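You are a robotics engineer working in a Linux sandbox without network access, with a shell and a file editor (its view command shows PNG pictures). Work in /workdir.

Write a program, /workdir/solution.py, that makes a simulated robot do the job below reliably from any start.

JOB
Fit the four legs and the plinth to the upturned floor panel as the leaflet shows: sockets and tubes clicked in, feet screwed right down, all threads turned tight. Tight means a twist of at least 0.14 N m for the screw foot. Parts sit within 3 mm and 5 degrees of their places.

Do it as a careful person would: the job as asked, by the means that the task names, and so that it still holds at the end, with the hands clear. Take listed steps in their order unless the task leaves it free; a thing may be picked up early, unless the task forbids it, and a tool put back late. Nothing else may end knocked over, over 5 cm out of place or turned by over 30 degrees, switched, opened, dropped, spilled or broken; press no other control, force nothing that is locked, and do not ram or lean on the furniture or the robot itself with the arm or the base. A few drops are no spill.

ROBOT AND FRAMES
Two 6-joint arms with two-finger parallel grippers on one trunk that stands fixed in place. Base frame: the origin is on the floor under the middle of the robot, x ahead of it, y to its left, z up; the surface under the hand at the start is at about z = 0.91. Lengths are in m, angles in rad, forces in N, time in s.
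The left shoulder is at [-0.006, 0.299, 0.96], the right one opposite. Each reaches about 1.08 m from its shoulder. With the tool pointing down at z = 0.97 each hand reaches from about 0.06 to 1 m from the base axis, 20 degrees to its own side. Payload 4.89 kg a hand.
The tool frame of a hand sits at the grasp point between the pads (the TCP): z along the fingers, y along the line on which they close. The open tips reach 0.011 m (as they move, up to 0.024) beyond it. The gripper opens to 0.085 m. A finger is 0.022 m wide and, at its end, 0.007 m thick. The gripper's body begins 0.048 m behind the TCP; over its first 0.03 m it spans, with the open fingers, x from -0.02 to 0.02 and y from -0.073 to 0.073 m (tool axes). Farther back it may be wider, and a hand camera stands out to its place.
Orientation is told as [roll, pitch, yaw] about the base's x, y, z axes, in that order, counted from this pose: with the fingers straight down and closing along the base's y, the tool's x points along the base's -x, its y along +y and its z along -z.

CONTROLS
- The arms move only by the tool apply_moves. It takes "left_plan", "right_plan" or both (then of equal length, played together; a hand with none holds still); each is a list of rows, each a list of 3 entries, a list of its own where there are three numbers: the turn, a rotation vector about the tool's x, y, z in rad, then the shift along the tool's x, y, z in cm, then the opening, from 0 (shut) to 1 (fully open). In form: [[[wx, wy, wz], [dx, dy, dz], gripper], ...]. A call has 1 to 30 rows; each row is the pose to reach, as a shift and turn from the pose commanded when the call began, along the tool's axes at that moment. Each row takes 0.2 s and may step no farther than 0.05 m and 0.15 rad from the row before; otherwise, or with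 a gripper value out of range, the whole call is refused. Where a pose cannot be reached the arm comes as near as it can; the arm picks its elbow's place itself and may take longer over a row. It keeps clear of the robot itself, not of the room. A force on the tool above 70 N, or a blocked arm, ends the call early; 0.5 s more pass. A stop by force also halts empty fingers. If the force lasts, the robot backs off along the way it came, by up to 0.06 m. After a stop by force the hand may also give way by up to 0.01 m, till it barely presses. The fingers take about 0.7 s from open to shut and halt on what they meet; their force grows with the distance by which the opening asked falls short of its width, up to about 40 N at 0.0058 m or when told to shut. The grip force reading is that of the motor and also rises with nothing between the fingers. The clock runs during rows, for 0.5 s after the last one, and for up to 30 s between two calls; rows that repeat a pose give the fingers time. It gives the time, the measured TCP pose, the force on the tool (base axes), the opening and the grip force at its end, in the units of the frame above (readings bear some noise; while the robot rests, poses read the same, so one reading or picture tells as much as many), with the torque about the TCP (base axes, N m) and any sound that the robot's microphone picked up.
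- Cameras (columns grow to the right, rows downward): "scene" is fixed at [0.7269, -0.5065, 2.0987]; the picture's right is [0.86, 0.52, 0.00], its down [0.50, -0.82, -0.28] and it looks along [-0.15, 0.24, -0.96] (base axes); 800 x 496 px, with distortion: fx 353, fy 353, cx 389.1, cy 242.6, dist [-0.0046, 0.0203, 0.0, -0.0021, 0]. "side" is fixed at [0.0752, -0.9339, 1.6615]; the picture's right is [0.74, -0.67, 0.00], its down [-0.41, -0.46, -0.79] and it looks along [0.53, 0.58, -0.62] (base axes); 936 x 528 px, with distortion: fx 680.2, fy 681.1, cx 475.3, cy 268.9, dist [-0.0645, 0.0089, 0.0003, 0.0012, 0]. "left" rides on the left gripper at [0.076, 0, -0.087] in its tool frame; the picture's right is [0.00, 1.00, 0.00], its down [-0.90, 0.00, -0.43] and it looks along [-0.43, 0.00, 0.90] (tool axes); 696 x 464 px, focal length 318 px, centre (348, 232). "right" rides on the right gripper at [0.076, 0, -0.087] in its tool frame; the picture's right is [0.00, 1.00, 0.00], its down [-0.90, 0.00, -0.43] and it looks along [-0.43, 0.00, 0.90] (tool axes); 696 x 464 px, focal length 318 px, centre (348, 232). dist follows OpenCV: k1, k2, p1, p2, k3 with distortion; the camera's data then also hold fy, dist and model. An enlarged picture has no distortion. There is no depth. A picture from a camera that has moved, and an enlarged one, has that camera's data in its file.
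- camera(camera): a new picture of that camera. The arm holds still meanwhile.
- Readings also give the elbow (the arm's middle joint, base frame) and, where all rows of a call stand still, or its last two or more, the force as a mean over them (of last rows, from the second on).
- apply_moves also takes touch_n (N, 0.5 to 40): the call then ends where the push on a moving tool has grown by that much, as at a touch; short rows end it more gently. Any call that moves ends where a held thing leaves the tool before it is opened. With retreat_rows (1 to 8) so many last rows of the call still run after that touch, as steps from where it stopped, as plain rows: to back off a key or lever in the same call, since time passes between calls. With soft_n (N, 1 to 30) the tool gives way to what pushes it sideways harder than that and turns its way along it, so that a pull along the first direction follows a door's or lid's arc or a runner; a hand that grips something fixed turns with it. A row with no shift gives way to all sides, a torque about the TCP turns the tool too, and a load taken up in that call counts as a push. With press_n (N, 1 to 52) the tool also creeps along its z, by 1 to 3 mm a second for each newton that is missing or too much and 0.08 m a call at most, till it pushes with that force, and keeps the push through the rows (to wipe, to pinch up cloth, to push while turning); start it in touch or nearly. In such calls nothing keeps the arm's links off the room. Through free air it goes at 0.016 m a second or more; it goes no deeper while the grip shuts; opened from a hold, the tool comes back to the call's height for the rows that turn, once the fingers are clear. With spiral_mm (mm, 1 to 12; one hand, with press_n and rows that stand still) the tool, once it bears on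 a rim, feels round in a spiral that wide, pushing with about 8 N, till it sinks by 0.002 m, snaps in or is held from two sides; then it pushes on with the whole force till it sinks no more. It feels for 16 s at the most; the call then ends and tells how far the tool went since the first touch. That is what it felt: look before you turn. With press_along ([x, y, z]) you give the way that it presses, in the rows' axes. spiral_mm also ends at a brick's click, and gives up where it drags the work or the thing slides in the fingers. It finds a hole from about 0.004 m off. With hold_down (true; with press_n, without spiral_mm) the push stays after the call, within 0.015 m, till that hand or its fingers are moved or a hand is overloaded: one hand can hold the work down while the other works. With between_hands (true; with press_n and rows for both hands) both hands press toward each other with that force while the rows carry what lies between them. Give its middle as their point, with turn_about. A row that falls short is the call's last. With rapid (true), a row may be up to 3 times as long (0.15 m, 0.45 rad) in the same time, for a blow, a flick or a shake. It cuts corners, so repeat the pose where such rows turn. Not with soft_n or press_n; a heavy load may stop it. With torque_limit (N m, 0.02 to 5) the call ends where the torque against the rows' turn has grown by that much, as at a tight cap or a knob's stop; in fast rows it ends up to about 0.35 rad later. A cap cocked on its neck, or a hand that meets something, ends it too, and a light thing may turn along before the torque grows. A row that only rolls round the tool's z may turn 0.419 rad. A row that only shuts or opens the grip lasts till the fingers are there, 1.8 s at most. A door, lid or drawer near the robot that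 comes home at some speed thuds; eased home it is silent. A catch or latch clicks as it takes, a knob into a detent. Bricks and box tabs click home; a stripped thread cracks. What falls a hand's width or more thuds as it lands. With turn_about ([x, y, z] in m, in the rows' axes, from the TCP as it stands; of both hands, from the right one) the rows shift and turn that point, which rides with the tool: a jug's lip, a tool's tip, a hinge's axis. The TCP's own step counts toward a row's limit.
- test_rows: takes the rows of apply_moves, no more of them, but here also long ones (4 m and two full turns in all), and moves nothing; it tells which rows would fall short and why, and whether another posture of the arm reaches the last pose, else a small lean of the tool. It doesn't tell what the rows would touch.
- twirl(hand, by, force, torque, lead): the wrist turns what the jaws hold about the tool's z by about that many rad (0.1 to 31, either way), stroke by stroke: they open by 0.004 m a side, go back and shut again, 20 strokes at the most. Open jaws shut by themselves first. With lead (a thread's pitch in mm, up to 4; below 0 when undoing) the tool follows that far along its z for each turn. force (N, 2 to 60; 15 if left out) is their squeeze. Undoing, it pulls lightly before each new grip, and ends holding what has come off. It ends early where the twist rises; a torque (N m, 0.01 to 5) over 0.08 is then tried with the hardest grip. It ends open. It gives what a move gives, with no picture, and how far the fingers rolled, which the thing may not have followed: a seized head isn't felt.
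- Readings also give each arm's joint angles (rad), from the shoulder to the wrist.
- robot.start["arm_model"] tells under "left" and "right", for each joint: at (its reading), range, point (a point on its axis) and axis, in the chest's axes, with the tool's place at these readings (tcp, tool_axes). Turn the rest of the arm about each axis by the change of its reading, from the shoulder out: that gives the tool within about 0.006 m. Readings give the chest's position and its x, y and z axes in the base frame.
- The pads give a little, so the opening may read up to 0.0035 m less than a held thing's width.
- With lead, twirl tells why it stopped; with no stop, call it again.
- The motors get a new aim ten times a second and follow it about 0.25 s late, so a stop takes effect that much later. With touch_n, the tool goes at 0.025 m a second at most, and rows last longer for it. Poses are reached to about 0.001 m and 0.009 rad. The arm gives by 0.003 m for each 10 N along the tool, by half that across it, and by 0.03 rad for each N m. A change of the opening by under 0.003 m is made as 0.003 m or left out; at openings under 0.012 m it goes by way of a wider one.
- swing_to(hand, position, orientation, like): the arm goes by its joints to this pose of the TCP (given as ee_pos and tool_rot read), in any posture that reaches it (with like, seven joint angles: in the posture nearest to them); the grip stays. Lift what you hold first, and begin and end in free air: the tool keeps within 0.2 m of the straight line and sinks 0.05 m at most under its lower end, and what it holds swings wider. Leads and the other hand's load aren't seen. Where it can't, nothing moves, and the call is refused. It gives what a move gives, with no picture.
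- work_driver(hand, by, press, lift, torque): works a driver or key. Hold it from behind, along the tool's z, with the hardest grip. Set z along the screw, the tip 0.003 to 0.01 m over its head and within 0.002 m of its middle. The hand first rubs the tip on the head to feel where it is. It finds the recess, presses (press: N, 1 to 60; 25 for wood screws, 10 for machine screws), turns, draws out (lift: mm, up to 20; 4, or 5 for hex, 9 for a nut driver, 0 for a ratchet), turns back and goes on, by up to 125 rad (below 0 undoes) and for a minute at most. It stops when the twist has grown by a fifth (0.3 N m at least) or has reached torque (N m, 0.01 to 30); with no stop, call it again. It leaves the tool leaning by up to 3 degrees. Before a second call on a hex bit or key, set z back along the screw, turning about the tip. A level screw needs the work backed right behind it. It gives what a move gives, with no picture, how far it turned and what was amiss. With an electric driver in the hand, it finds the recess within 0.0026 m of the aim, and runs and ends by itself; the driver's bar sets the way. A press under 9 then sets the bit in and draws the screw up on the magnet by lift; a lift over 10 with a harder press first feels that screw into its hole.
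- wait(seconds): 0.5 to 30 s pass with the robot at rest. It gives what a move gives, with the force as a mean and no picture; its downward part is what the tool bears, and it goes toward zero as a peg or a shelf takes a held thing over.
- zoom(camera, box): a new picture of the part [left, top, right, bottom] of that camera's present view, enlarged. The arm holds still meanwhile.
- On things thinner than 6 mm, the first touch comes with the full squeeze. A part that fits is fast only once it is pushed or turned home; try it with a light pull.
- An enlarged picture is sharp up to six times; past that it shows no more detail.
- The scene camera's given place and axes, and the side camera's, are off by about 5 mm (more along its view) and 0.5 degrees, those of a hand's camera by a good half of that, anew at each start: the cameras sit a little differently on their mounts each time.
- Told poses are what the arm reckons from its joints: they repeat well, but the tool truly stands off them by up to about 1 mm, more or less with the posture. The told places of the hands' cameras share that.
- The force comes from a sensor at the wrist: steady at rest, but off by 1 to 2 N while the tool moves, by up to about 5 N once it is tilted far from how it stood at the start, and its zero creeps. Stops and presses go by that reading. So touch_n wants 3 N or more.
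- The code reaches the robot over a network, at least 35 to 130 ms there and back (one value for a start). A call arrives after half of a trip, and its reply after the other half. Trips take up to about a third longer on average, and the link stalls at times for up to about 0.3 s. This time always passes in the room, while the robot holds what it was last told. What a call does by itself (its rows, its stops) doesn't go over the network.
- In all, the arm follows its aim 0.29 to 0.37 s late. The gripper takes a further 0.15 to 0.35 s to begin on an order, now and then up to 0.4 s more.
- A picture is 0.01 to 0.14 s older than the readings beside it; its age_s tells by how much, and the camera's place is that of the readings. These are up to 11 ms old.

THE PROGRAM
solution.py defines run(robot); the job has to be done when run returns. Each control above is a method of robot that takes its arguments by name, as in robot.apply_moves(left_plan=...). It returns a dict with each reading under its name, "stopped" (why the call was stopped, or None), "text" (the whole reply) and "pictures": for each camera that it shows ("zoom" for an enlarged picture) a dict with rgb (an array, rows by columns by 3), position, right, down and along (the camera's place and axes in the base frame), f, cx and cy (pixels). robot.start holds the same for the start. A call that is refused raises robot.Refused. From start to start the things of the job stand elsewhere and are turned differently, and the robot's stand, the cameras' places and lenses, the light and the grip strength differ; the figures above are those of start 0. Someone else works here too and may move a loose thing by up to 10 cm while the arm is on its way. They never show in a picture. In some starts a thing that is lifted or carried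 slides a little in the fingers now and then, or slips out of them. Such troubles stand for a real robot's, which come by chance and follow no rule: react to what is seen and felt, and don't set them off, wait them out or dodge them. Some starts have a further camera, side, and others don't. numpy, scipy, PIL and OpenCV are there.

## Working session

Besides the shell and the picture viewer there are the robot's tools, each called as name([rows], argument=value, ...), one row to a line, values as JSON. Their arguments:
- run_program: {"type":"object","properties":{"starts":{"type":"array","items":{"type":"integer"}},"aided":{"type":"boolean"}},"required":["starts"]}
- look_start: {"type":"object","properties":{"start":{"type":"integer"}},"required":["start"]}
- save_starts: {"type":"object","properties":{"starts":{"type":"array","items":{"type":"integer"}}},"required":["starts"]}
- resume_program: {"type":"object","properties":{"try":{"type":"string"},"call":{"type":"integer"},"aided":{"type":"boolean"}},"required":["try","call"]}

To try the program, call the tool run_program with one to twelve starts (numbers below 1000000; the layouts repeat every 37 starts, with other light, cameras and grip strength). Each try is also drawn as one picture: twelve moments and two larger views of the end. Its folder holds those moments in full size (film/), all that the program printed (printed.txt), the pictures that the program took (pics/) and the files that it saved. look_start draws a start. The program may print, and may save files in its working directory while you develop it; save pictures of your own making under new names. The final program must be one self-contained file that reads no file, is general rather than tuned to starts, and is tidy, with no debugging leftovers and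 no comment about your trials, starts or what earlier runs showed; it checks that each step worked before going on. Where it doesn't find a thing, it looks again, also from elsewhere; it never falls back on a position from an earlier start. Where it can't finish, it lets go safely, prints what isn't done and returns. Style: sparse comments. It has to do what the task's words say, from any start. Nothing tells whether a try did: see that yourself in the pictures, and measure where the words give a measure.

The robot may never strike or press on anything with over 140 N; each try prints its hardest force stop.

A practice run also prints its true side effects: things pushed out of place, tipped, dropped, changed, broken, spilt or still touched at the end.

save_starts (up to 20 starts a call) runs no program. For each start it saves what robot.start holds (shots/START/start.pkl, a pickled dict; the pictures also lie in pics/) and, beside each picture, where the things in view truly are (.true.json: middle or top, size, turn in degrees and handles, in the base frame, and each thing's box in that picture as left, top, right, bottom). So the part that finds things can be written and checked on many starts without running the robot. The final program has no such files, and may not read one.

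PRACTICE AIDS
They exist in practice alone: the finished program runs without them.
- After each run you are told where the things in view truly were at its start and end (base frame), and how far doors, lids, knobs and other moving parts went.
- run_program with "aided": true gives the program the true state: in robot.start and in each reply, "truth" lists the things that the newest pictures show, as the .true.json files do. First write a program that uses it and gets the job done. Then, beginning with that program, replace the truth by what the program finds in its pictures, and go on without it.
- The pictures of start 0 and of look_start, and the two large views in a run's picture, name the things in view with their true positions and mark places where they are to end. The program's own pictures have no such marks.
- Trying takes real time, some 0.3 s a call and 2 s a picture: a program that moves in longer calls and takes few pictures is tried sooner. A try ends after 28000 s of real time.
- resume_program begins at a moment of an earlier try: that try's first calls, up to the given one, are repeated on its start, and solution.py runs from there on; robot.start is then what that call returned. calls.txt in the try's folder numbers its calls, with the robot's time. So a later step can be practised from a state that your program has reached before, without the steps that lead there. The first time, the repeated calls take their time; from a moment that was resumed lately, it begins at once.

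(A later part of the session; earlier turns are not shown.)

View /workdir/pics/m242.png

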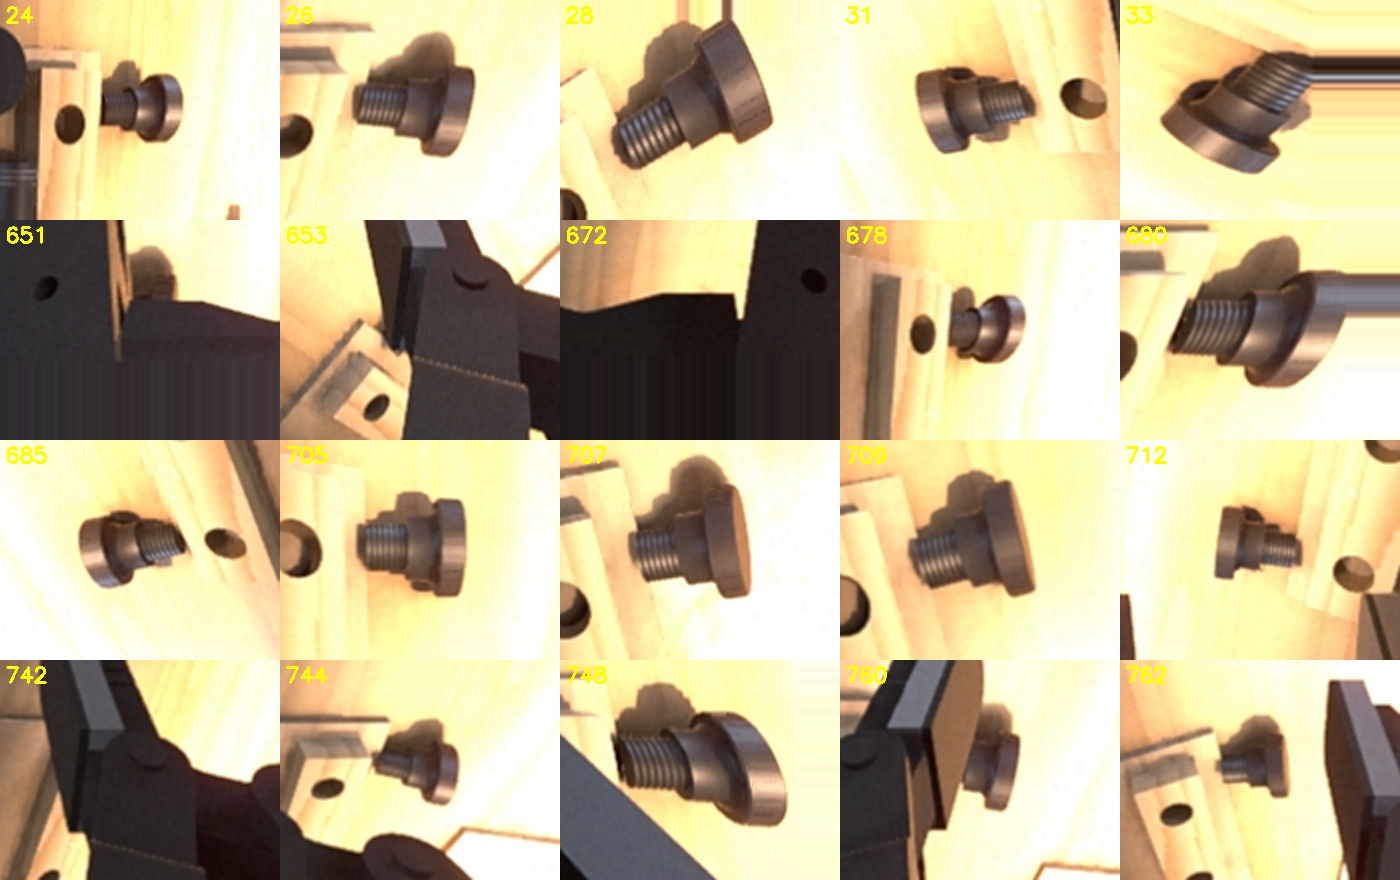

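```bash
cd /workdir && cmp solution.py bak/final_044.py && echo same; wc -l src/*.py; cat t_242.py; cat src/c_vision.py
```

```text
same
   200 src/a_geometry.py
   161 src/b_arms.py
   496 src/c_vision.py
   235 src/d_cell.py
   175 src/e_survey.py
   343 src/f_parts.py
   149 src/g_feet.py
   410 src/h_plinth.py
    87 src/z_job.py
  2256 total
src=open('t_228.py').read().replace('043_start228','045_start242').split("if __name__")[0]; exec(src)
C=np.array([.92,.213,.929])
if __name__=='__main__':
    ims=[]; cs=[]
    for c in cams[10:16]+[c for c in cams if c>640]:
        p=pic(c,.085 if c<50 else .064); uv=p.project(C)
        if (p.eye-C)@p.T[:3,2]<0 and (uv>0).all() and (uv<p.size).all() and 'left' in F[c]:
            im=cv2.getRectSubPix(cv2.imread(F[c]),(140,110),tuple(map(float,uv))); im=cv2.resize(im,(280,220),interpolation=cv2.INTER_CUBIC)
            ims.append(cv2.putText(im,str(c),(5,22),0,.7,(0,255,255),2)); cs.append(c)
    print(cs); ims=ims[:20]; ims+=[0*ims[0]]*(-len(ims)%5)
    cv2.imwrite('pics/m242.png',np.vstack([np.hstack(ims[i:i+5]) for i in range(0,len(ims),5)]))
    print([(c,F[c][-9:-4]) for c in cams if c>640])

# ---------------------------------------------------------------- pictures

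CAMERA = pose((0.076, 0, -0.087), axes(np.array([-0.4309, 0, 0.9024]), EY))

# How a thing's edge shows on the way out: weights of brightening, darkening and warming.
TONES = {'hole': (14, -14, 0), 'dark': (13, 8, 16), 'grey': (0, 0, 20), 'board': (8, 8, 20)}


def nudge(T, change):
    return T @ pose(change[:3]) @ turn(change[3:])


class Picture:
    def __init__(self, data, arm=None, other=None):
        self.rgb = data['rgb'].astype(np.float32)
        self.size = np.array(self.rgb.shape[1::-1])
        self.f = np.array([data['f'], data.get('fy', data['f'])])
        self.centre = np.array([data['cx'], data['cy']]) - 0.5
        self.dist = data.get('dist')
        self.told = pose(data['position'], axes(np.array(data['along']), np.array(data['right'])))
        self.arm = arm
        self.aim(arm.lens if arm else np.zeros(6))
        self.fingers = np.zeros(self.rgb.shape[:2], np.uint8)
        if arm:
            self.mask_fingers(self.told @ inv(CAMERA), arm.gap)
        if other:
            self.mask_fingers(other.T, other.gap)
            for ball in np.concatenate(other.balls(other.T, other.gap)):
                if ball[3] > 0.0105 and (ball[:3] - self.eye) @ self.T[:3, 2] > ball[3]:
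                    circle = heading(np.arange(12) * np.pi / 6) @ axes(ball[:3] - self.eye, self.T[:3, 0]).T
                    self.paint(self.fingers, ball[:3] + ball[3] * circle)

    def mask_fingers(self, tool, gap):
        for side in (1, -1):
            balls = finger_balls(gap, side)
            boxes = balls[:, None, :3] + grid([-1, 1], [-1, 1], [-1, 1]) * (balls[:, None, 3:] + 0.0015)
            for group in (boxes[:27], boxes[[12, 14, 24, 26, 27, 28]], boxes[27:]):
                self.paint(self.fingers, place(tool, group.reshape(-1, 3)))
        self.paint(self.fingers, place(tool, Solid((0, 0, -0.064), (0.021, 0.06, 0.009)).corners))

    def aim(self, lens):
        self.T = nudge(self.told, lens)
        self.eye = self.T[:3, 3]

    def project(self, points):
        v = (points - self.eye) @ self.T[:3, :3]
        xy = v[..., :2] / np.maximum(v[..., 2:], 0.01)
        if self.dist is not None:
            k1, k2, p1, p2, k3 = self.dist
            r2 = np.minimum((xy * xy).sum(-1, keepdims=True), 2)
            xy = xy * (1 + r2 * (k1 + r2 * (k2 + r2 * k3)) + 2 * (xy @ [p2, p1])[..., None]) + r2 * [p2, p1]
        return xy * self.f + self.centre

    def scale(self, point):
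        return self.f[0] / max((point - self.eye) @ self.T[:3, 2], 0.02)

    def paint(self, mask, corners):
        uv = np.clip(self.project(corners), -4000, 4000)
        cv2.fillConvexPoly(mask, cv2.convexHull((uv * 16).astype(np.int32)), 1, shift=4)

    def cover(self, bodies):
        mask = np.zeros_like(self.fingers)
        for body in bodies:
            for piece in body.shape.pieces:
                self.paint(mask, place(body.T, piece))
        return mask

    def pick(self, image, uv, outside=0):
        u, v = np.rint(uv[..., 0]).astype(int), np.rint(uv[..., 1]).astype(int)
        inside = (u >= 0) & (v >= 0) & (u < self.size[0]) & (v < self.size[1])
        return np.where(inside, image[v * inside, u * inside], outside)

    def sample(self, image, uv):
        return cv2.remap(image, uv.astype(np.float32), None, cv2.INTER_LINEAR, borderMode=cv2.BORDER_REPLICATE)

    def shows(self, points):
        return self.pick(self.fingers, self.project(points), 1) == 0

    @cached_property
    def warmth(self):
        """Red over blue: high on wood, low on everything that belongs to the job."""
        smooth = np.log(cv2.GaussianBlur(self.rgb, (0, 0), 1.2) + 6)
        return smooth[..., 0] - smooth[..., 2]

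    @cached_property
    def light(self):
        return np.log(cv2.GaussianBlur(self.rgb.mean(2), (0, 0), 0.8) + 40)

    def outline(self, body):
        """Points on the body's outline, and its outward direction there in the picture."""
        points, normals = [np.zeros((0, 3))], [np.zeros((0, 2))]
        if body.shape.facing and body.shape.facing * unit(self.eye - body.middle) @ body.T[:3, 2] < 0.25:
            return points[0], normals[0]
        for piece in body.shape.pieces:
            corners = place(body.T, piece)
            uv = self.project(corners)
            hull = cv2.convexHull(uv.astype(np.float32), returnPoints=False)[:, 0]
            side = uv[np.roll(hull, -1)] - uv[hull]
            length = np.r_[0, np.cumsum(norm(side, axis=1))]
            count = int(np.clip(length[-1] / 3, 4, 240))
            marks = (np.arange(count) + 0.5) * length[-1] / count
            i = np.clip(np.searchsorted(length, marks) - 1, 0, len(hull) - 1)
            t = ((marks - length[i]) / np.maximum(length[i + 1] - length[i], 1e-9))[:, None]
            points.append(corners[hull[i]] * (1 - t) + corners[np.roll(hull, -1)[i]] * t)
            normals.append(unit(side[i][:, ::-1] * [1, -1]))
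        points, normals = np.concatenate(points), np.concatenate(normals)
        if len(body.shape.pieces) == 1:
            return points, normals
        free = self.pick(self.cover([body]), self.project(points) + 2.5 * normals) == 0
        return points[free], normals[free]

    def in_view(self, points, normals, hidden, screens):
        """Which outline points are clear of the hidden pixels and not behind one of the screens."""
        uv = self.project(points)
        free = np.all([self.pick(hidden, uv + offset * normals, 1) == 0 for offset in (-3, 0, 4)], 0)
        rays = points + np.geomspace(0.006, 0.11, 10)[:, None, None] * unit(self.eye - points)
        for body in screens:
            free &= body.distance(rays).min(0) > 0
        return free

    def edges(self, body, hidden, reach, screens=()):
        """Outline points in view, their normals, how far out the edge lies (px) and how clear it is."""
        points, normals = self.outline(body)
        free = self.in_view(points, normals, hidden, screens)
        points, normals = points[free], normals[free]
        if len(points) < 5:
            return None
        offsets = span(reach + 1, 0.5)
        across = self.project(points)[:, None] + offsets[:, None] * normals[:, None]
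        light, warmth = (p[:, 2:] - p[:, :-2] for p in (self.sample(self.light, across), self.sample(self.warmth, across)))
        brighter, darker, warmer = TONES[body.shape.tone]
        rise, offsets = np.where(light > 0, brighter, -darker) * light + warmer * warmth, offsets[1:-1]
        peaks = (rise[:, 1:-1] >= rise[:, :-2]) & (rise[:, 1:-1] > rise[:, 2:])
        best = 1 + (peaks * rise[:, 1:-1].clip(0) * np.exp(-(offsets[1:-1] / reach) ** 2)).argmax(1)
        before, top, after = (rise[np.arange(len(best)), best + k] for k in (-1, 0, 1))
        found = offsets[best] + np.clip(0.25 * (after - before) / np.maximum(2 * top - before - after, 1e-6), -0.5, 0.5)
        return points, normals, found, np.clip(top, 0, 1) * peaks.any(1)


def robust_step(J, offsets, weights, drift, spread, scatter):
    """The change that explains the offsets best, with outliers discounted and a prior spread."""
    J, step = J * spread, np.zeros(len(spread))
    for width in (3 * scatter, 1.5 * scatter, scatter, scatter):
        w = weights / (1 + ((offsets - J @ step) / width) ** 2) / 2
        step = np.linalg.solve(J.T @ (J * w[:, None]) + np.eye(len(spread)), J.T @ (w * offsets) - drift / spread)
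    return step * spread


def edge_slopes(picture, points, normals, frame):
    """How far the outline moves outward in the picture for each shift and turn in the frame."""
    directions = frame[:3, :3].T[:, None]
    moves = np.concatenate([np.broadcast_to(directions, (3, len(points), 3)), np.cross(directions, points - frame[:3, 3])])
    return ((picture.project(points + 1e-5 * moves) - picture.project(points)) * normals).sum(-1).T / 1e-5


def fit(pictures, shapes, T, spread, others=(), reaches=(0.008, 0.005, 0.003, 0.002), frame=None):
    """Moves the shapes' pose onto their edges; gives it and the share of the outline that agrees.

    spread: how far the pose may shift along and turn about the frame's axes.
    """
    if frame is None:
        frame = pose(place(T, shapes[0].middle[None])[0])
    offset, drift, spread = inv(frame) @ T, np.zeros(6), np.maximum(spread, 1e-6)
    hidden = [p.fingers | p.cover(b for b in others if b.shape.tone == 'dark') for p in pictures]
    screens = [b for b in others if b.shape.tone != 'dark']
    shapes = list(shapes) + shapes[0].mouths
    agreement = 0
    for reach in reaches:
        T, rows = nudge(frame, drift) @ offset, []
        for picture, mask in zip(pictures, hidden):
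            pixels = float(np.clip(reach * picture.scale(frame[:3, 3]), 2, 30))
            for shape in shapes:
                darker = [Body(s, T) for s in shapes if s.tone == 'dark' and shape is BOARD]
                found = picture.edges(Body(shape, T), mask | picture.cover(darker) if darker else mask, pixels, screens)
                if found:
                    J = edge_slopes(picture, found[0], found[1], pose(drift[:3] @ frame[:3, :3].T) @ frame)
                    rows.append(np.c_[J, found[2], found[3], np.full(len(J), max(pixels / 4, 0.6))])
        if not rows:
            return T, 0
        rows = np.concatenate(rows)
        step = robust_step(rows[:, :6], rows[:, 6], rows[:, 7], drift, spread, rows[:, 8])
        drift = drift + step
        miss = rows[:, 6] - rows[:, :6] @ step
        agreement = (rows[:, 7] * np.exp(-0.5 * (miss / (2 * rows[:, 8])) ** 2)).sum() / (len(rows) + 10)
    return nudge(frame, drift) @ offset, agreement


def best_fit(fits):
    return max(fits, key=lambda f: f[1])


def calibrate(pictures, panel):
    """Finds how each hand camera sits on its mount, together with the panel, from the holes."""
    arms = list(dict.fromkeys(p.arm for p in pictures))
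    spread = np.r_[[0.01, 0.01, 1e-6, 1e-6, 1e-6, 0.03], np.tile([0.003] * 3 + [0.006] * 3, len(arms))]
    drift = np.zeros(len(spread))
    for shape, reach in [(PANEL, 12), (PANEL, 8), (PANEL, 5), (BORES, 5), (BORES, 3), (BORES, 2), (BORES, 2)]:
        blocks = []
        for picture in pictures:
            found = picture.edges(Body(shape, nudge(panel, drift[:6])), picture.fingers, reach)
            if found:
                J, column = np.zeros((len(found[0]), len(spread))), 6 + 6 * arms.index(picture.arm)
                J[:, :6] = edge_slopes(picture, found[0], found[1], panel)
                J[:, column:column + 6] = -edge_slopes(picture, found[0], found[1], picture.T)
                blocks.append(np.c_[J, found[2], found[3]])
        if not blocks:
            return panel, 0
        rows = np.concatenate(blocks)
        bias = np.median(rows[:, -2]) if shape is BORES else 0
        drift += robust_step(rows[:, :-2], rows[:, -2] - bias, rows[:, -1], drift, spread, reach / 4)
        for i, arm in enumerate(arms):
            arm.lens = drift[6 + 6 * i:12 + 6 * i].copy()
        for picture in pictures:
            picture.aim(picture.arm.lens)
    return nudge(panel, drift[:6]), np.mean(rows[:, -1] * (np.abs(rows[:, -2] - bias) < 1))


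def plate_scores(pictures, corner, sides, poses, band, shade=0.0):
    """How well a grey rectangle in each pose stands out against wood: by being cooler or, with shade, darker."""
    t = np.linspace(0.06, 0.94, 10)[:, None]
    a, b = np.array(sides)
    rim = corner + np.array([t * a, t * a + b, t * b, t * b + a])
    outward = np.array([-unit(b), unit(b), -unit(a), unit(a)])[:, None] * band
    scores = np.zeros(len(poses))
    for p in pictures:
        tone = np.where(p.fingers, np.nan, p.warmth + shade * p.light)
        for part in np.array_split(np.arange(len(poses)), 1 + len(poses) // 4000):
            inner, outer = (p.pick(tone, p.project(place(poses[part], (rim + k * outward).reshape(-1, 3))), np.nan)
                            for k in (-1, 1))
            scores[part] += np.nan_to_num(np.clip((outer - inner) / 0.3, -1, 1)).mean(1) / len(pictures)
    return scores


def plate_search(pictures, corner, sides, poses, band, shade=0.0):
    scores = plate_scores(pictures, corner, sides, poses, band, shade)
    return poses[scores.argmax()], scores.max()


def layouts(T, dx, dy, yaw):
    g = grid(dx, dy, yaw)
    return pose(T[:3, 3] + g * [1, 1, 0]) @ turn(EZ, g[:, 2]) @ pose(R=T[:3, :3])


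def find_panel(pictures, near, reach, swing):
    corner, sides = np.array([-0.150, -0.182, 0]), (0.300 * EX, 0.364 * EY)
    T, _ = plate_search(pictures, corner, sides,
                        layouts(near, span(reach, 0.015), span(reach, 0.015), span(swing, 0.1)), 0.016)
    T, score = plate_search(pictures, corner, sides,
                            layouts(T, span(0.015, 0.003), span(0.015, 0.003), span(0.1, 0.02)), 0.007)
    return T, score


def blue_bar(pictures, panel):
    """How much bluer than the panel the place of the bar beside FRONT is."""
    strip = grid(np.arange(0.110, 0.145, 0.001), np.r_[-0.14:-0.06:0.005, 0.06:0.14:0.005], [0])
    total = 0
    for p in pictures:
        uv = p.project(place(panel, strip))
        warmth = np.where(p.shows(place(panel, strip)), p.pick(p.warmth, uv), 0).reshape(35, -1)
        total += (np.median(warmth, 0) - warmth.min(0)).mean()
    return total


def find_tray(pictures, panel):
    """The tray lies about under the panel; its holders show as light blocks with dark holes."""
    holes = grid([0.123, -0.098], [0.26, 0.35, -0.26, -0.35], [0.017])
    rims = holes[:, None] + heading(np.arange(8) * np.pi / 4) * 0.019
    poses = layouts(pose(panel[:3, 3] * [1, 1, 0] + TRAY_Z * EZ), span(0.11, 0.003), span(0.11, 0.003), span(0.06, 0.015))
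    ground = grid(span(0.36, 0.002), span(0.54, 0.002), [0])
    views = []
    for p in pictures:
        points = ground + panel[:3, 3]
        red = np.log(p.pick(cv2.GaussianBlur(p.rgb[..., 0], (0, 0), 1), p.project(points)) + 8)
        red = red.reshape(361, -1).astype(np.float32)
        ring = np.min([np.roll(red, d, (0, 1)) for d in np.rint((rims[0] - holes[0])[:, :2] / 0.002).astype(int)], 0)
        views.append(np.where(p.shows(points).reshape(red.shape), np.clip(ring - red, 0, 0.5), 0))
    spots = cv2.GaussianBlur(np.sum(views, 0), (0, 0), 2)
    cells = np.rint((place(poses, holes)[..., :2] - panel[:2, 3] + [0.36, 0.54]) / 0.002).astype(int)
    scores = np.sqrt(spots[cells[..., 0], cells[..., 1]]).sum(1)
    return poses[(scores - 3 * norm(poses[:, :2, 3] - panel[:2, 3], axis=1)).argmax()]


def find_leaflet(pictures, panel):
    lean = turn(EY, 0.42)
    corner, sides = -0.21 * EY, (0.42 * EY, 0.29 * lean[:3, 2])
    near = pose(panel[:3, 3] * [1, 1, 0] + [0.35, -0.5, TABLE_Z]) @ turn(EZ, -0.2)
    T, _ = plate_search(pictures, corner, sides, layouts(near, span(0.22, 0.015), span(0.22, 0.015), span(0.6, 0.08)), 0.02)
    return T @ lean


def inward(mask):
    return cv2.distanceTransform(mask.astype(np.uint8), cv2.DIST_L2, 3)


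def dark_depth(picture, ground, known):
    """How far each pixel lies inside a patch that may be a part (px, below 0 outside, nan if unknown)."""
    scale = picture.scale(ground.mean(0))
    free = (picture.fingers | picture.cover(b for b in known if b.shape.tone == 'dark')) == 0
    seen = picture.pick(picture.warmth, picture.project(ground[picture.shows(ground)]))
    cool = free & (picture.warmth < (np.percentile(seen, 80) if len(seen) else 0.5) - 0.25)
    backdrop = cool & (inward(inward(cool) < 0.04 * scale) < 0.046 * scale)
    light = np.log(cv2.GaussianBlur(picture.rgb.mean(2), (0, 0), 1) + 5)
    regions = [free & (inward(picture.cover([body]) == 0) < 2.5) for body in known if body.shape is PANEL]
    grey = np.any(regions, 0)
    wood, tone, size = (free & ~backdrop & ~grey).astype(np.float32), light + 6 * picture.warmth, (int(0.15 * scale) | 1,) * 2
    patch = tone < cv2.blur(tone * wood, size) / (cv2.blur(wood, size) + 1e-6) - 0.9
    for region in regions:
        if region.any():
            shade = np.median(light[region]) - light
            dark = region & (shade > np.clip(0.5 * cv2.dilate(shade, np.ones((int(0.025 * scale) | 1,) * 2)), 0.45, 0.8))
            patch[region] = inward(inward(~dark) < 0.008 * scale)[region] > 0.008 * scale - 1
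    patch = cv2.morphologyEx((patch & free).astype(np.uint8), cv2.MORPH_OPEN, np.ones((3, 3)))
    patch = cv2.morphologyEx(patch, cv2.MORPH_CLOSE, np.ones((5, 5)))
    depth = inward(patch) - inward(patch == 0)
    return np.where(free & (grey | ~backdrop), depth - 0.5 * np.sign(depth), np.nan)


def attitudes(shape):
    """Poses with the shape's middle at the origin and its axis in all directions."""
    steps = [(0, 1, 2), (25, 8, 2), (47, 12, 2), (70, 16, 2), (90, 18, 2), (110, 16, 2), (145, 8, 2), (180, 1, 2)]
    if shape is TUBE:
        steps = [(0, 1, 2), (90, 18, 1), (60, 12, 2)]
    directions = np.concatenate([leaning(rad(np.full(n, tilt)), np.arange(n) * half_turns * np.pi / n)
                                 for tilt, n, half_turns in steps])
    return pose(R=axes(directions, np.array([0.83, 0.55, 0.07]))) @ pose(-shape.middle)


def guesses(pictures, depths, seed, shape):
    """The attitudes and places near the seed whose outlines follow the patches best."""
    poses = attitudes(shape)
    corners = place(poses, shape.corners)
    reach = (0.025, 0.01) if shape is TUBE else (0.015, 0.015)
    bearings = turn(EZ, np.arctan2(poses[:, 1, 2], poses[:, 0, 2]))
    shifts = place(bearings, grid(span(reach[0], 0.005), span(reach[1], 0.005), [0, 0.008, 0.017, 0.026]))
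    middles = seed * [1, 1, 0] + (TABLE_Z - corners[..., 2].min(1))[:, None] * EZ
    corners = corners + middles[:, None]
    cost = np.zeros(shifts.shape[:2])
    for picture, depth in zip(pictures, depths):
        extreme = (picture.project(corners) @ heading(np.arange(16) * np.pi / 8)[:, :2].T).argmax(1)
        rim = np.take_along_axis(corners, extreme[..., None], 1)
        if shape is TUBE:
            rim = np.concatenate([rim, (rim + np.roll(rim, 1, 1)) / 2], 1)
        inside = picture.pick(depth, picture.project(rim[:, None] + shifts[:, :, None]), np.nan) / picture.scale(seed)
        cost += np.nan_to_num(np.where(inside > 0, np.minimum(inside, 0.005), np.minimum(-inside, 0.012)), nan=0.003).mean(-1)
    return [(cost[i, k] / len(pictures), shape, pose(middles[i] + shifts[i, k]) @ poses[i])
            for i, k in enumerate(cost.argmin(1))]


def fit_part(pictures, part, others, reaches=(0.009, 0.006, 0.004, 0.002)):
    T, agreement = fit(pictures, [part.shape], part.T, [0.01, 0.01, 0.01, 0.25, 0.25, 0], others, reaches,
                       part.T @ pose(part.shape.middle))
    return Body(part.shape, T), agreement


def refit_part(pictures, part, shapes, others):
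    """The best fit at the part's place, tried for each of the shapes from all attitudes."""
    starts = [part] + [Body(shape, pose(part.middle) @ T) for shape in shapes for T in attitudes(shape)]
    return best_fit(fit_part(pictures, start, others) for start in starts)


def by_rings(pictures, tube, others=()):
    """The tube turned and slid so that its three light rings are at the top end, and how clear they are."""
    marks = np.arange(-0.02, 0.134, 0.0005)
    response = np.zeros(len(marks))
    for picture in pictures:
        eye = place(inv(tube.T), picture.eye[None])[0]
        around = 0.0155 * heading(np.arctan2(eye[1], eye[0]) + span(0.7, 0.1))
        uv = picture.project(place(tube.T, around[:, None] + marks[:, None] * EZ))
        seen = picture.pick(picture.fingers | picture.cover(b for b in others if b.shape.tone == 'dark'), uv, 1) == 0
        light = picture.sample(np.log(picture.rgb.mean(2) + 10), uv)
        profile = np.where(seen.sum(0) > 4, (light * seen).sum(0) / seen.sum(0).clip(1), np.nan)
        rings, gaps, beside = ([np.roll(profile, k) for k in ks] for ks in ((-8, 0, 8), (-4, 4), (-13, 13)))
        contrast = np.nan_to_num(np.min(rings, 0) - (np.mean(gaps, 0) + np.max(beside, 0)) / 2).clip(0, 0.25)
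        response += np.max([np.roll(contrast, k) - 0.005 * abs(k) for k in range(-3, 4)], 0) / len(pictures)
    near_end = np.abs(np.abs(marks - tube.shape.middle[2]) - 0.0473) < 0.022
    best = (response * near_end).argmax()
    flip = turn(EX, np.pi * (marks[best] < tube.shape.middle[2]))
    return Body(TUBE, tube.T @ along(EZ, marks[best]) @ flip @ along(EZ, 0.0097 - TUBE.height)), response[best]


def filling(pictures, depths, part, others):
    """The share of the part's outline that has a dark patch inside it and none outside."""
    marks = []
    for picture, depth in zip(pictures, depths):
        points, normals = picture.outline(part)
        uv, step = picture.project(points), 0.004 * picture.scale(part.middle) * normals
        inner, outer = (np.nan_to_num(np.sign(picture.pick(depth, uv + k * step, np.nan))) for k in (-1, 1))
        outer[picture.pick(picture.cover(b for b in others if b.shape.tone == 'dark'), uv + step) > 0] = -1
        free = picture.in_view(points, normals, picture.fingers, [b for b in others if b.shape.tone != 'dark'])
        marks.append(np.where(free, np.where(inner < 0, -1, inner * (1 - outer) / 2), 0.2))
    return np.concatenate(marks).mean()


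def overlap(a, b):
    balls = a.shape.balls
    return -(b.distance(place(a.T, balls[:, :3])) - balls[:, 3]).min()


def standing_tubes(pictures, depths, ground, known):
    """Fits of upright tubes. These mirror the wood low down, so they are sought by their upper halves."""
    points = ground[:, None] + np.array([0.07, 0.09, 0.11, 0.11])[:, None] * EZ
    inside = np.array([p.pick(d, p.project(points), np.nan) / p.scale(points.mean((0, 1))) for p, d in zip(pictures, depths)])
    thick, fits = np.nan_to_num(inside.clip(-0.006, 0.011), nan=0.003).mean((0, 2)), []
    while len(fits) < 5 and thick.max() > 0.006:
        foot = ground[thick.argmax()]
        thick[norm(ground - foot, axis=1) < 0.025] = 0
        fits.append(fit_part(pictures, Body(TUBE, pose(foot)), known))
    return [(tube, agreement) for tube, agreement in fits if agreement > 0.6]


def find_parts(pictures, centre, half, known):
    """The loose parts within that distance of the centre, each with a score."""
    ground = centre * [1, 1, 0] + grid(span(half[0], 0.004), span(half[1], 0.004), [TRAY_Z])
    depths = [dark_depth(p, ground[::7], known) for p in pictures]
    points = ground[:, None] + np.array([0.006, 0.018, 0.03, 0.045])[:, None] * EZ
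    inside = np.array([p.pick(d, p.project(points), np.nan) / p.scale(centre) for p, d in zip(pictures, depths)])
    thick = np.where((~np.isnan(inside)).sum(0) >= 2, np.nan_to_num(inside, nan=1).min(0), 0)
    points, thick, found = points[thick > 0.008], thick[thick > 0.008], []
    apart = np.all([b.distance(points) > 0.004 for b in known if b.shape is not TRAY], 0)
    points, thick = points[apart], thick[apart]
    for _ in range(60):
        if not len(points):
            break
        seed = points[thick.argmax()]
        apart = norm((points - seed)[:, :2], axis=1) > 0.02
        points, thick = points[apart], thick[apart]
        found += [g for shape in PARTS for g in sorted(guesses(pictures, depths, seed, shape), key=lambda g: g[0])[:6]]
    tried, fits = [], standing_tubes(pictures, depths, ground, known)
    for cost, shape, T in sorted(found, key=lambda g: g[0]):
        part = Body(shape, T)
        near = [(c, b, alike) for c, b, alike in tried if norm(b.middle - part.middle) < 0.022]
        if cost > min([0.0048] + [c + 0.0013 for c, _, _ in near]) or len(near) >= 8 or any(
                b.shape is shape and b.T[:3, 2] @ T[:3, 2] > alike for _, b, alike in near):
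            continue
        fits.append(fit_part(pictures, part, known))
        tried.append((cost, part, 0.99 if shape is TUBE and fits[-1][1] < 0.7 else 0.92))
    scored = [(agreement + filling(pictures, depths, part, known), part) for part, agreement in fits]
    parts, doubtful = [], []
    for score, part in sorted(scored, key=lambda s: -s[0]):
        if part.shape is not TUBE and 0.6 < score < 1.3 and all(overlap(part, b) < 0.006 for b in parts + doubtful):
            doubtful.append(part)
            part = refit_part(pictures, part, (SOCKET, FOOT), known + parts)[0]
        if all(overlap(part, b) < 0.006 for b in parts + known if b.shape is not TRAY):
            part.score = score
            parts.append(part)
    scored = []
    for part in parts:
        others = known + [b for b in parts if b is not part and b.score > min(part.score, 1)]
        ringed, clear = by_rings(pictures, part, others) if part.shape is TUBE else (part, 1)
        part, agreement = fit_part(pictures, ringed if clear > 0.03 else part, others, (0.003, 0.002, 0.002))
        scored.append((agreement + filling(pictures, depths, part, others) - 0.4 * (clear < 0.03), part))
    return scored


def fit_plinth(pictures, T, others, spread=(0.01, 0.01, 0, 0, 0, 0.05), reaches=(0.016, 0.012, 0.008, 0.005, 0.003, 0.002)):
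    """The plinth's pose, and how well both its outline and its clips agree."""
    T, agreement = fit(pictures, PLINTH, T, spread, others, reaches)
    return T, min(agreement, fit(pictures, PLINTH[1:], T, np.full(6, 0.001), others + [Body(BOARD, T)], (0.003, 0.002))[1])


def find_plinth(pictures, centre, floors, reach, others):
    """The upright plinth near that place on one of the floors, whichever way it faces, and how well it agrees."""
    def fits_at(board):
        return [fit_plinth(pictures, at_height(board, z) @ turn(EZ, angle) @ along(EX, -BOARD_X), others)
                for z in floors for angle in (0, np.pi)]

    corner, sides, fits = -0.2 * EY, (0.4 * EY, BOARD_TOP * EZ), []
    poses = layouts(pose((*centre[:2], floors[0])), span(reach, 0.015), span(reach, 0.02), span(0.45, 0.075))
    scores = [plate_scores(pictures, corner, sides, poses, 0.02, shade) for shade in (0, 0.6)]
    for i in (0, 1, 0, 1, 0, 1):
        board = poses[scores[i].argmax()]
        for score in scores:
            score[norm(poses[:, :3, 3] - board[:3, 3], axis=1) < 0.025] = -1
        board, _ = plate_search(pictures, corner, sides,
                                layouts(board, span(0.016, 0.004), span(0.02, 0.005), span(0.08, 0.02)), 0.01, 0.6 * i)
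        fits += fits_at(board)
        if best_fit(fits)[1] > 0.45:
            return best_fit(fits)
    beside = best_fit(fits)[0] @ along(EX, [BOARD_X - BOARD_WIDTH, BOARD_X + BOARD_WIDTH])
    return best_fit(fits + fits_at(beside[0]) + fits_at(beside[1]))


def fit_leaning(pictures, T, others, spread=(0.01, 0.01, 0.003, 0.01, 0.05, 0.05)):
    frame = pose(Body(BOARD, T).middle, upright(T)[:3, :3])
    return fit(pictures, [BOARD], T, spread, others, (0.012, 0.008, 0.005, 0.003, 0.002), frame)


def find_leaning(pictures, centre, reach, others):
    """The plinth where it has toppled away from the robot and hides the clips that it leans on."""
    corner, sides = (BOARD_X + BOARD_WIDTH / 2) * EX - 0.2 * EY, (0.4 * EY, BOARD_TOP * EZ)
    spot, lean = pose((*centre[:2], TABLE_Z)), turn(EZ, np.pi) @ along(EX, -BOARD_X) @ tipping(ON_CLIPS)
    for ranges, band in (((span(reach, 0.015), span(reach, 0.02), span(0.45, 0.075)), 0.02),
                         ((span(0.016, 0.004), span(0.02, 0.005), span(0.08, 0.02)), 0.01)):
        spot = plate_search(pictures, corner, sides, layouts(spot, *ranges) @ lean, band)[0] @ inv(lean)
    return fit_leaning(pictures, spot @ lean, others)
```

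```bash
cd /workdir && cat t_228.py; echo ------; cat t_228b.py; echo ------; cat src/e_survey.py; echo -----; cat t_sv.py; cat sv.sh
```

```text
from rv import *
import json,re
D='runs/043_start228/'
calls=[l.split() for l in open(D+'calls.txt')]; cams=[int(c[0]) for c in calls if c[3]=='camera']
files=[f for f in sorted(glob.glob(D+'pics/*.png')) if not f.split('/')[-1].startswith('000')]
F=dict(zip(cams,files))
j=Job(Rb)
def pic(c,gap=.05):
    f=F[c]; d=json.load(open(f[:-3]+'json')); d['rgb']=cv2.imread(f)[...,::-1].copy()
    a=[a for a in j.arms if a.name in f]
    if not a: return Picture(d)
    a[0].gap=gap
    return Picture(d,a[0],j.other(a[0]))
if __name__=='__main__':
    print(len(cams),len(files),[(c,F[c].split('/')[-1]) for c in cams[:22]])
    ims=[cv2.putText(cv2.resize(cv2.imread(F[c]),(464,309)),str(c),(5,22),0,.8,(0,255,255),2) for c in (260,262,265,267,270,272,275,277,308,310,313,315)]
    cv2.imwrite('pics/m228.png',np.vstack([np.hstack(ims[i:i+4]) for i in (0,4,8)]))
------
from t_228 import *
ps=[pic(c,.085) for c in (6,8,10,12,15,17,19,21)]
panel,_=find_panel(ps,pose((.639,0,PANEL_Z)),.03,.1); panel,ag=calibrate(ps,panel); j.panel=panel; print(panel[:3,3],ag)
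j.furniture[LEAFLET]=Body(LEAFLET,find_leaflet([pic(3),pic(4)],panel))
true=pose((.933,.015,TRAY_Z))@turn(EZ,rad(176))@along(EX,-.0285)
pickle.dump((panel,[a.lens for a in j.arms],j.furniture[LEAFLET].T,true),open('/tmp/s228.pkl','wb'))
G=find_plinth.__globals__; _f=fit_plinth
def f(p,T,o,*a):
    S,ag=_f(p,T,o,*a); b=lambda T:(1e3*(Body(BOARD,T).middle-Body(BOARD,true).middle)).round()
    if abs(T[2,3]-TRAY_Z)<.001 and T[0,0]<0: print('   ',b(T),b(S),round(ag,2))
    return S,ag
G['fit_plinth']=f
for name,cs,gap in (('survey',(32,34,45,47),.085),('1',(260,262,265,267),.047),('2',(284,286,289,291),.047),('3',(308,310,313,315),.047)):
    P=[pic(c,gap) for c in cs]; o=j.scenery(*PLINTH)
    T,a=fit(P,PLINTH,true,(0.01, 0.01, 0, 0, 0, 0.05),o,(0.016, 0.012, 0.008, 0.005, 0.003, 0.002))
    print(name,'from truth: all %.2f'%a,'clips %.2f'%fit(P,PLINTH[1:],T,np.full(6,.001),o+[Body(BOARD,T)],(.003,.002))[1],(1e3*(T-true)[:3,3]).round())
    T,a=find_plinth(P,panel[:3,3]+.3*EX,(TRAY_Z,TABLE_Z),.22,o); print('  found',round(a,2),(1e3*(T-true)[:3,3]).round())
------

# ---------------------------------------------------------------- keeping track of things

FINE_REACHES = (0.008, 0.005, 0.003, 0.002, 0.0015)
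SEARCH_SPOTS = np.array([(0, 0.36), (0, -0.36), (0, 0), (0.3, 0.36), (0.3, -0.36), (0.3, 0),
                         (0, -0.7), (0, 0.7), (0.3, -0.7), (0.3, 0.7), (0.05, -1.0), (0.05, 1.0)])


class Surveyor(Cell):
    """Finds the things of the job and follows them when they move."""

    def arm_for(self, point):
        return self.arms[int(point[1] < 0)]

    def scenery(self, *skip):
        """All known bodies as they hide things in a picture, with what the hands hold."""
        held = [Body(b.shape, arm.T @ b.T) for arm in self.arms for b in arm.load if b not in skip]
        return self.bodies(skip + (SHELF,)) + held

    def ground_views(self, centre):
        arm = self.arm_for(centre)
        self.clear_away(self.other(arm))
        offsets = [(-0.17, 0, 0.33), (0, 0.15 * arm.side, 0.33), (0.12, 0, 0.33), (0, -0.17 * arm.side, 0.33)]
        return self.views(arm, centre * [1, 1, 0] + PANEL_Z * EZ, offsets, across=EX)

    def plinth_views(self, arm, centre, facing=pose()):
        self.clear_away(self.other(arm))
        side = np.sign(facing[:3, 1] @ (arm.shoulder - centre))
        return self.views(arm, centre, [(-0.28, 0.1 * side, 0.28), (-0.05, 0.22 * side, 0.3)] @ facing[:3, :3].T)

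    def take_stock(self):
        self.locate_panel()
        self.furniture[TRAY], self.shifted = UNSEEN, True
        self.survey()

    def survey(self):
        """Finds the tray, the plinth and the loose parts round the panel."""
        middle, sides, plinth_views = self.panel[:3, 3], [], []
        for arm in self.arms:
            sides.append(self.ground_views(middle + 0.35 * arm.side * EY))
            plinth_views += [] if self.plinth_fitted else self.plinth_views(arm, middle + [0.27, 0.04, 0.05])
        self.furniture[TRAY] = Body(TRAY, find_tray(sides[0] + sides[1], self.panel))
        found = not self.plinth_fitted and (self.spot_plinth(plinth_views, middle + 0.3 * EX, 0.22) or self.refind_plinth())
        if found and tilt_of(self.plinth) > -0.1:
            self.furniture.setdefault(STAND, Body(STAND, self.plinth))
        for arm, pictures in zip(self.arms, sides):
            self.list_parts(pictures, middle + 0.38 * arm.side * EY)
        self.shifted = False

    def spot_plinth(self, pictures, centre, reach):
        others, agreement = self.scenery(*PLINTH), 0
        if self.plinth is not None:
            plinth, agreement = fit_plinth(pictures, upright(self.plinth), others)
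        if agreement < 0.4:
            on_panel = Body(PANEL, self.panel).distance(np.array([(*centre[:2], PANEL_Z)]))[0] < 0.001
            plinth, agreement = find_plinth(pictures, centre, (PANEL_Z,) if on_panel else (TRAY_Z, TABLE_Z), reach, others)
        if agreement <= 0.35:
            leaning, match = find_leaning(pictures, centre, reach, others)
            if match > 0.62:
                plinth, agreement = leaning, match
        log('plinth', agreement, plinth[:3, 3], np.degrees(rotvec(plinth)), plinth=plinth)
        if agreement > 0.35:
            self.plinth = plinth
        return agreement > 0.35

    def refind_plinth(self):
        middle = self.panel[:3, 3]
        places = [(middle + 0.3 * EX, 0.22), (middle, 0.15)]
        if self.plinth is not None:
            places.insert(0, (Body(BOARD, self.plinth).middle, 0.12))
        for aim, (centre, reach) in itertools.product(((0, 0, 1), (0.08, 0, 1.06)), places):
            pictures = [p for arm in self.arms for p in self.plinth_views(arm, centre * [1, 1, 0] + aim)]
            if self.spot_plinth(pictures, centre, reach):
                return True
        return False

    def list_parts(self, pictures, centre, half=(0.28, 0.21)):
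        self.loose = [b for b in self.loose if (np.abs(b.middle - centre)[:2] > half).any()]
        for score, part in find_parts(pictures, centre, half, self.scenery()) if len(pictures) > 1 else ():
            if score > (1.2 if any(norm(part.middle - spot) < 0.03 for spot in self.vacant) else 0.7):
                part.score = score
                self.loose.append(part)
        ranked = sorted(self.loose, key=lambda b: -b.score)
        self.loose = [b for shape in PARTS for b in [b for b in ranked if b.shape is shape][:self.lacking(shape)]]
        log('listed', centre, found=[(b.shape.name, round(b.score, 2)) for b in self.loose])

    def lacking(self, shape):
        return len(HOLES) - len(self.fitted[shape]) - sum(b.shape is shape for arm in self.arms for b in arm.load)

    def look_over(self, centre, half=(0.2, 0.2)):
        self.list_parts(self.ground_views(centre), centre, half)

    def update_stock(self, shape):
        """Looks again where something went amiss, and all over the table if no such part is known."""
        if self.disturbed:
            self.refind_panel()
        if self.shifted:
            self.survey()
        while self.disturbed:
            self.look_over(self.disturbed.pop())
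        for spot in np.r_[SEARCH_SPOTS, SEARCH_SPOTS - 0.1]:
            if any(b.shape is shape for b in self.loose):
                break
            self.look_over(self.panel[:3, 3] + [*spot, 0], (0.28, 0.21))
        if not any(b.shape is shape for b in self.loose):
            raise Impasse(f'no {shape.name} was found')

    def doubt(self, part, why):
        self.disturbed.append(part.middle)
        return Mishap(f'a {part.shape.name} {why}')

    def inspect(self, arm, part):
        """Measures a loose part from nearby."""
        pictures = self.views(arm, part.middle, [(-0.1, 0, 0.18), (0, -0.11 * arm.side, 0.18)])
        others = self.scenery(part)
        seen, agreement = fit_part(pictures, part, others)
        if part.shape is TUBE:
            ringed, clear = by_rings(pictures, seen, others)
            if clear > 0.03:
                seen, agreement = fit_part(pictures, ringed, others, (0.003, 0.002, 0.002))
        else:
            seen, agreement = refit_part(pictures, seen, [part.shape], others)
        log('inspect', part.shape.name, agreement, 1e3 * (seen.middle - part.middle), body=seen)
        if agreement < 0.5:
            self.vacant.append(part.middle)
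            raise self.doubt(part, 'is no longer where it was')
        part.T = seen.T
        return pictures

    def follow_panel(self, pictures, *guesses):
        reaches = (0.014, 0.01) * bool(guesses) + (0.008, 0.005, 0.003, 0.002)
        others, spread = self.scenery(PANEL, TRAY), (0.006, 0.006, 0, 0, 0, 0.02)
        panel, agreement = best_fit(fit(pictures, [PANEL, BORES], T, spread, others, reaches) for T in (self.panel, *guesses))
        log('panel', agreement, 1e3 * (panel - self.panel)[:2, 3])
        if agreement > 0.45:
            self.panel = panel
        return agreement > 0.45

    def follow_leg(self, pictures, hole):
        """Shifts the panel to where the top of that leg is seen; gives how much too high this is, or None."""
        self.follow_panel(pictures)
        stack = [shape for shape in PARTS if hole in self.fitted[shape]]
        shape, T = (stack[-1], self.seat(stack[-1], hole)) if stack else (BORE, self.panel @ pose(HOLES[hole]))
        others = self.scenery(PANEL, TRAY, *[(s, hole) for s in stack])
        spread = (0.005, 0.005, 0.003 if shape is FOOT else 0.0007, 0, 0, 0)
        seen, agreement = best_fit(fit(pictures, [shape], along(EZ, height) @ T, spread, others, FINE_REACHES)
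                                   for height in ((0, THREAD / 2, THREAD) if shape is FOOT else (0,)))
        log('target', agreement, 1e3 * (seen - T)[:3, 3])
        if agreement < 0.35:
            return None
        self.panel = pose((seen - T)[:3, 3] * [1, 1, 0]) @ self.panel
        return (seen - T)[2, 3]

    def check_leg(self, hole):
        """Looks at a leg from two sides; gives the arm nearest to it and how much too high its top is."""
        for _ in range(2):
            top = self.seat(FOOT if hole in self.fitted[TUBE] else TUBE, hole)[:3, 3]
            arm = self.arm_for(top)
            self.clear_away(self.other(arm))
            pictures = self.views(arm, top + 0.02 * EZ, [(-0.16, 0, 0.16), (-0.02, 0.16 * arm.side, 0.16)])
            height = self.follow_leg(pictures, hole)
            if height is not None:
                return arm, height
            self.refind_panel()
        raise Mishap('a leg is not as it should be')

    def refind_panel(self):
        middle = self.panel[:3, 3]
        arm = next((a for a in (self.arm_for(middle), *self.arms) if not a.load), self.arms[0])
        self.clear_away(self.other(arm))
        pictures = self.views(arm, middle, [(-0.15, 0, 0.42), (0, 0.12 * arm.side, 0.40)], across=EY)
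        before = self.panel
        if not self.follow_panel(pictures, find_panel(pictures, before, 0.12, 0.6)[0]):
            raise Mishap('the panel is not where it was')
        self.shifted |= norm(self.panel[:2, 3] - before[:2, 3]) > 0.01
-----
from rv import *
import sys,os
from dump import truth
NAME={'leg socket':SOCKET,'leg tube':TUBE,'screw foot':FOOT}
def pic(e):
    j0=job_of(e['state']); d=dict(e['data']); d['rgb']=cv2.imdecode(d['rgb'],1); a=[a for a in j0.arms if a.name==e['cam']][0]
    return Picture(d,a,j0.other(a))
def load_sv(s):
    d=pickle.load(open('sv/%03d.pkl'%s,'rb')); j=job_of(d['state']); j.loose=[]
    return j,[[pic(e) for e in d[k]] for k in 'LR'],[t for t in truth(s%37) if t['name'] in NAME]
if __name__=='__main__':
  S=sorted(int(f[:3]) for f in os.listdir('sv'))
  S=S[int(sys.argv[1][1])::2] if sys.argv[1][0]=='h' else list(map(int,sys.argv[1:]))
  for s in S:
    j,sides,tr=load_sv(s); t0=time.time()
    for a,ps in zip(j.arms,sides): j.list_parts(ps,j.panel[:3,3]+.38*a.side*EY)
    out=[]; used=set(); scs=[]
    for t in tr:
        b=min(j.loose,key=lambda b:norm(b.middle-t['centre'])); e=1e3*norm(b.middle-t['centre'])
        tilt=np.degrees(np.arccos(b.T[2,2].clip(-1,1))); et=min(abs(tilt-t['tilt']),abs(180-tilt-t['tilt']) if b.shape is TUBE else 999)
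        if e<20: used.add(id(b))
        if e>=20: out.append(f"MISS {t['name'].split()[1]}{t['centre']} t{t['tilt']}")
        elif b.shape is not NAME[t['name']] or e>5 or et>8: out.append(f"off {t['name'].split()[1]}{t['centre']} t{t['tilt']}>{b.shape.name} e{e:.0f} t{tilt:.0f} s{b.score:.1f}")
        else: scs.append(b.score)
    out+=[f'EXTRA {b.shape.name}{b.middle.round(2).tolist()} s{b.score:.1f}' for b in j.loose if id(b) not in used]
    print(s,f'{time.time()-t0:.0f}s min{min(scs):.1f}',*out,flush=True)
OMP_NUM_THREADS=1 python3 t_sv.py h0 > /tmp/a.txt & OMP_NUM_THREADS=1 python3 t_sv.py h1 > /tmp/b.txt; wait; sort -n /tmp/a.txt /tmp/b.txt > $1; grep -E 'MISS|off|EXTRA' $1; wc -l $1; awk '{s+=$2} END{print s/NR}' $1
```

```bash
cd /workdir && ls -d tries/045* 2>/dev/null || ls | head -80; ls -d */045_start242 2>/dev/null
```

```text
__pycache__
bak
build.sh
det.sh
dev
dump.py
ed.py
final.sh
lg.sh
lint.py
mk_pl.py
mk_sv.py
mont.py
near.py
off.py
pics
pl
res.sh
runs
rv.py
shots
solution.py
src
start0
sv
sv.sh
t_215.py
t_228.py
t_228b.py
t_242.py
t_64.py
t_64b.py
t_97.py
t_97b.py
t_det.py
t_far.py
t_ins.py
t_lab.py
t_lean.py
t_lo.py
t_meet.py
t_ms.py
t_off.py
t_pan.py
t_park.py
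t_pix.py
t_pl.py
t_pl2.py
t_pl3.py
t_pl4.py
t_plan.py
t_plan2.py
t_plan3.py
t_pls.py
t_ring.py
t_rs.py
t_st.py
t_st2.py
t_sv.py
t_sw.py
t_tight.py
t_tight2.py
t_tight3.py
t_tight4.py
t_tmp.py
t_tone.py
t_top.py
t_tr.py
t_v.py
t_when.py
t_x.py
runs/045_start242
```

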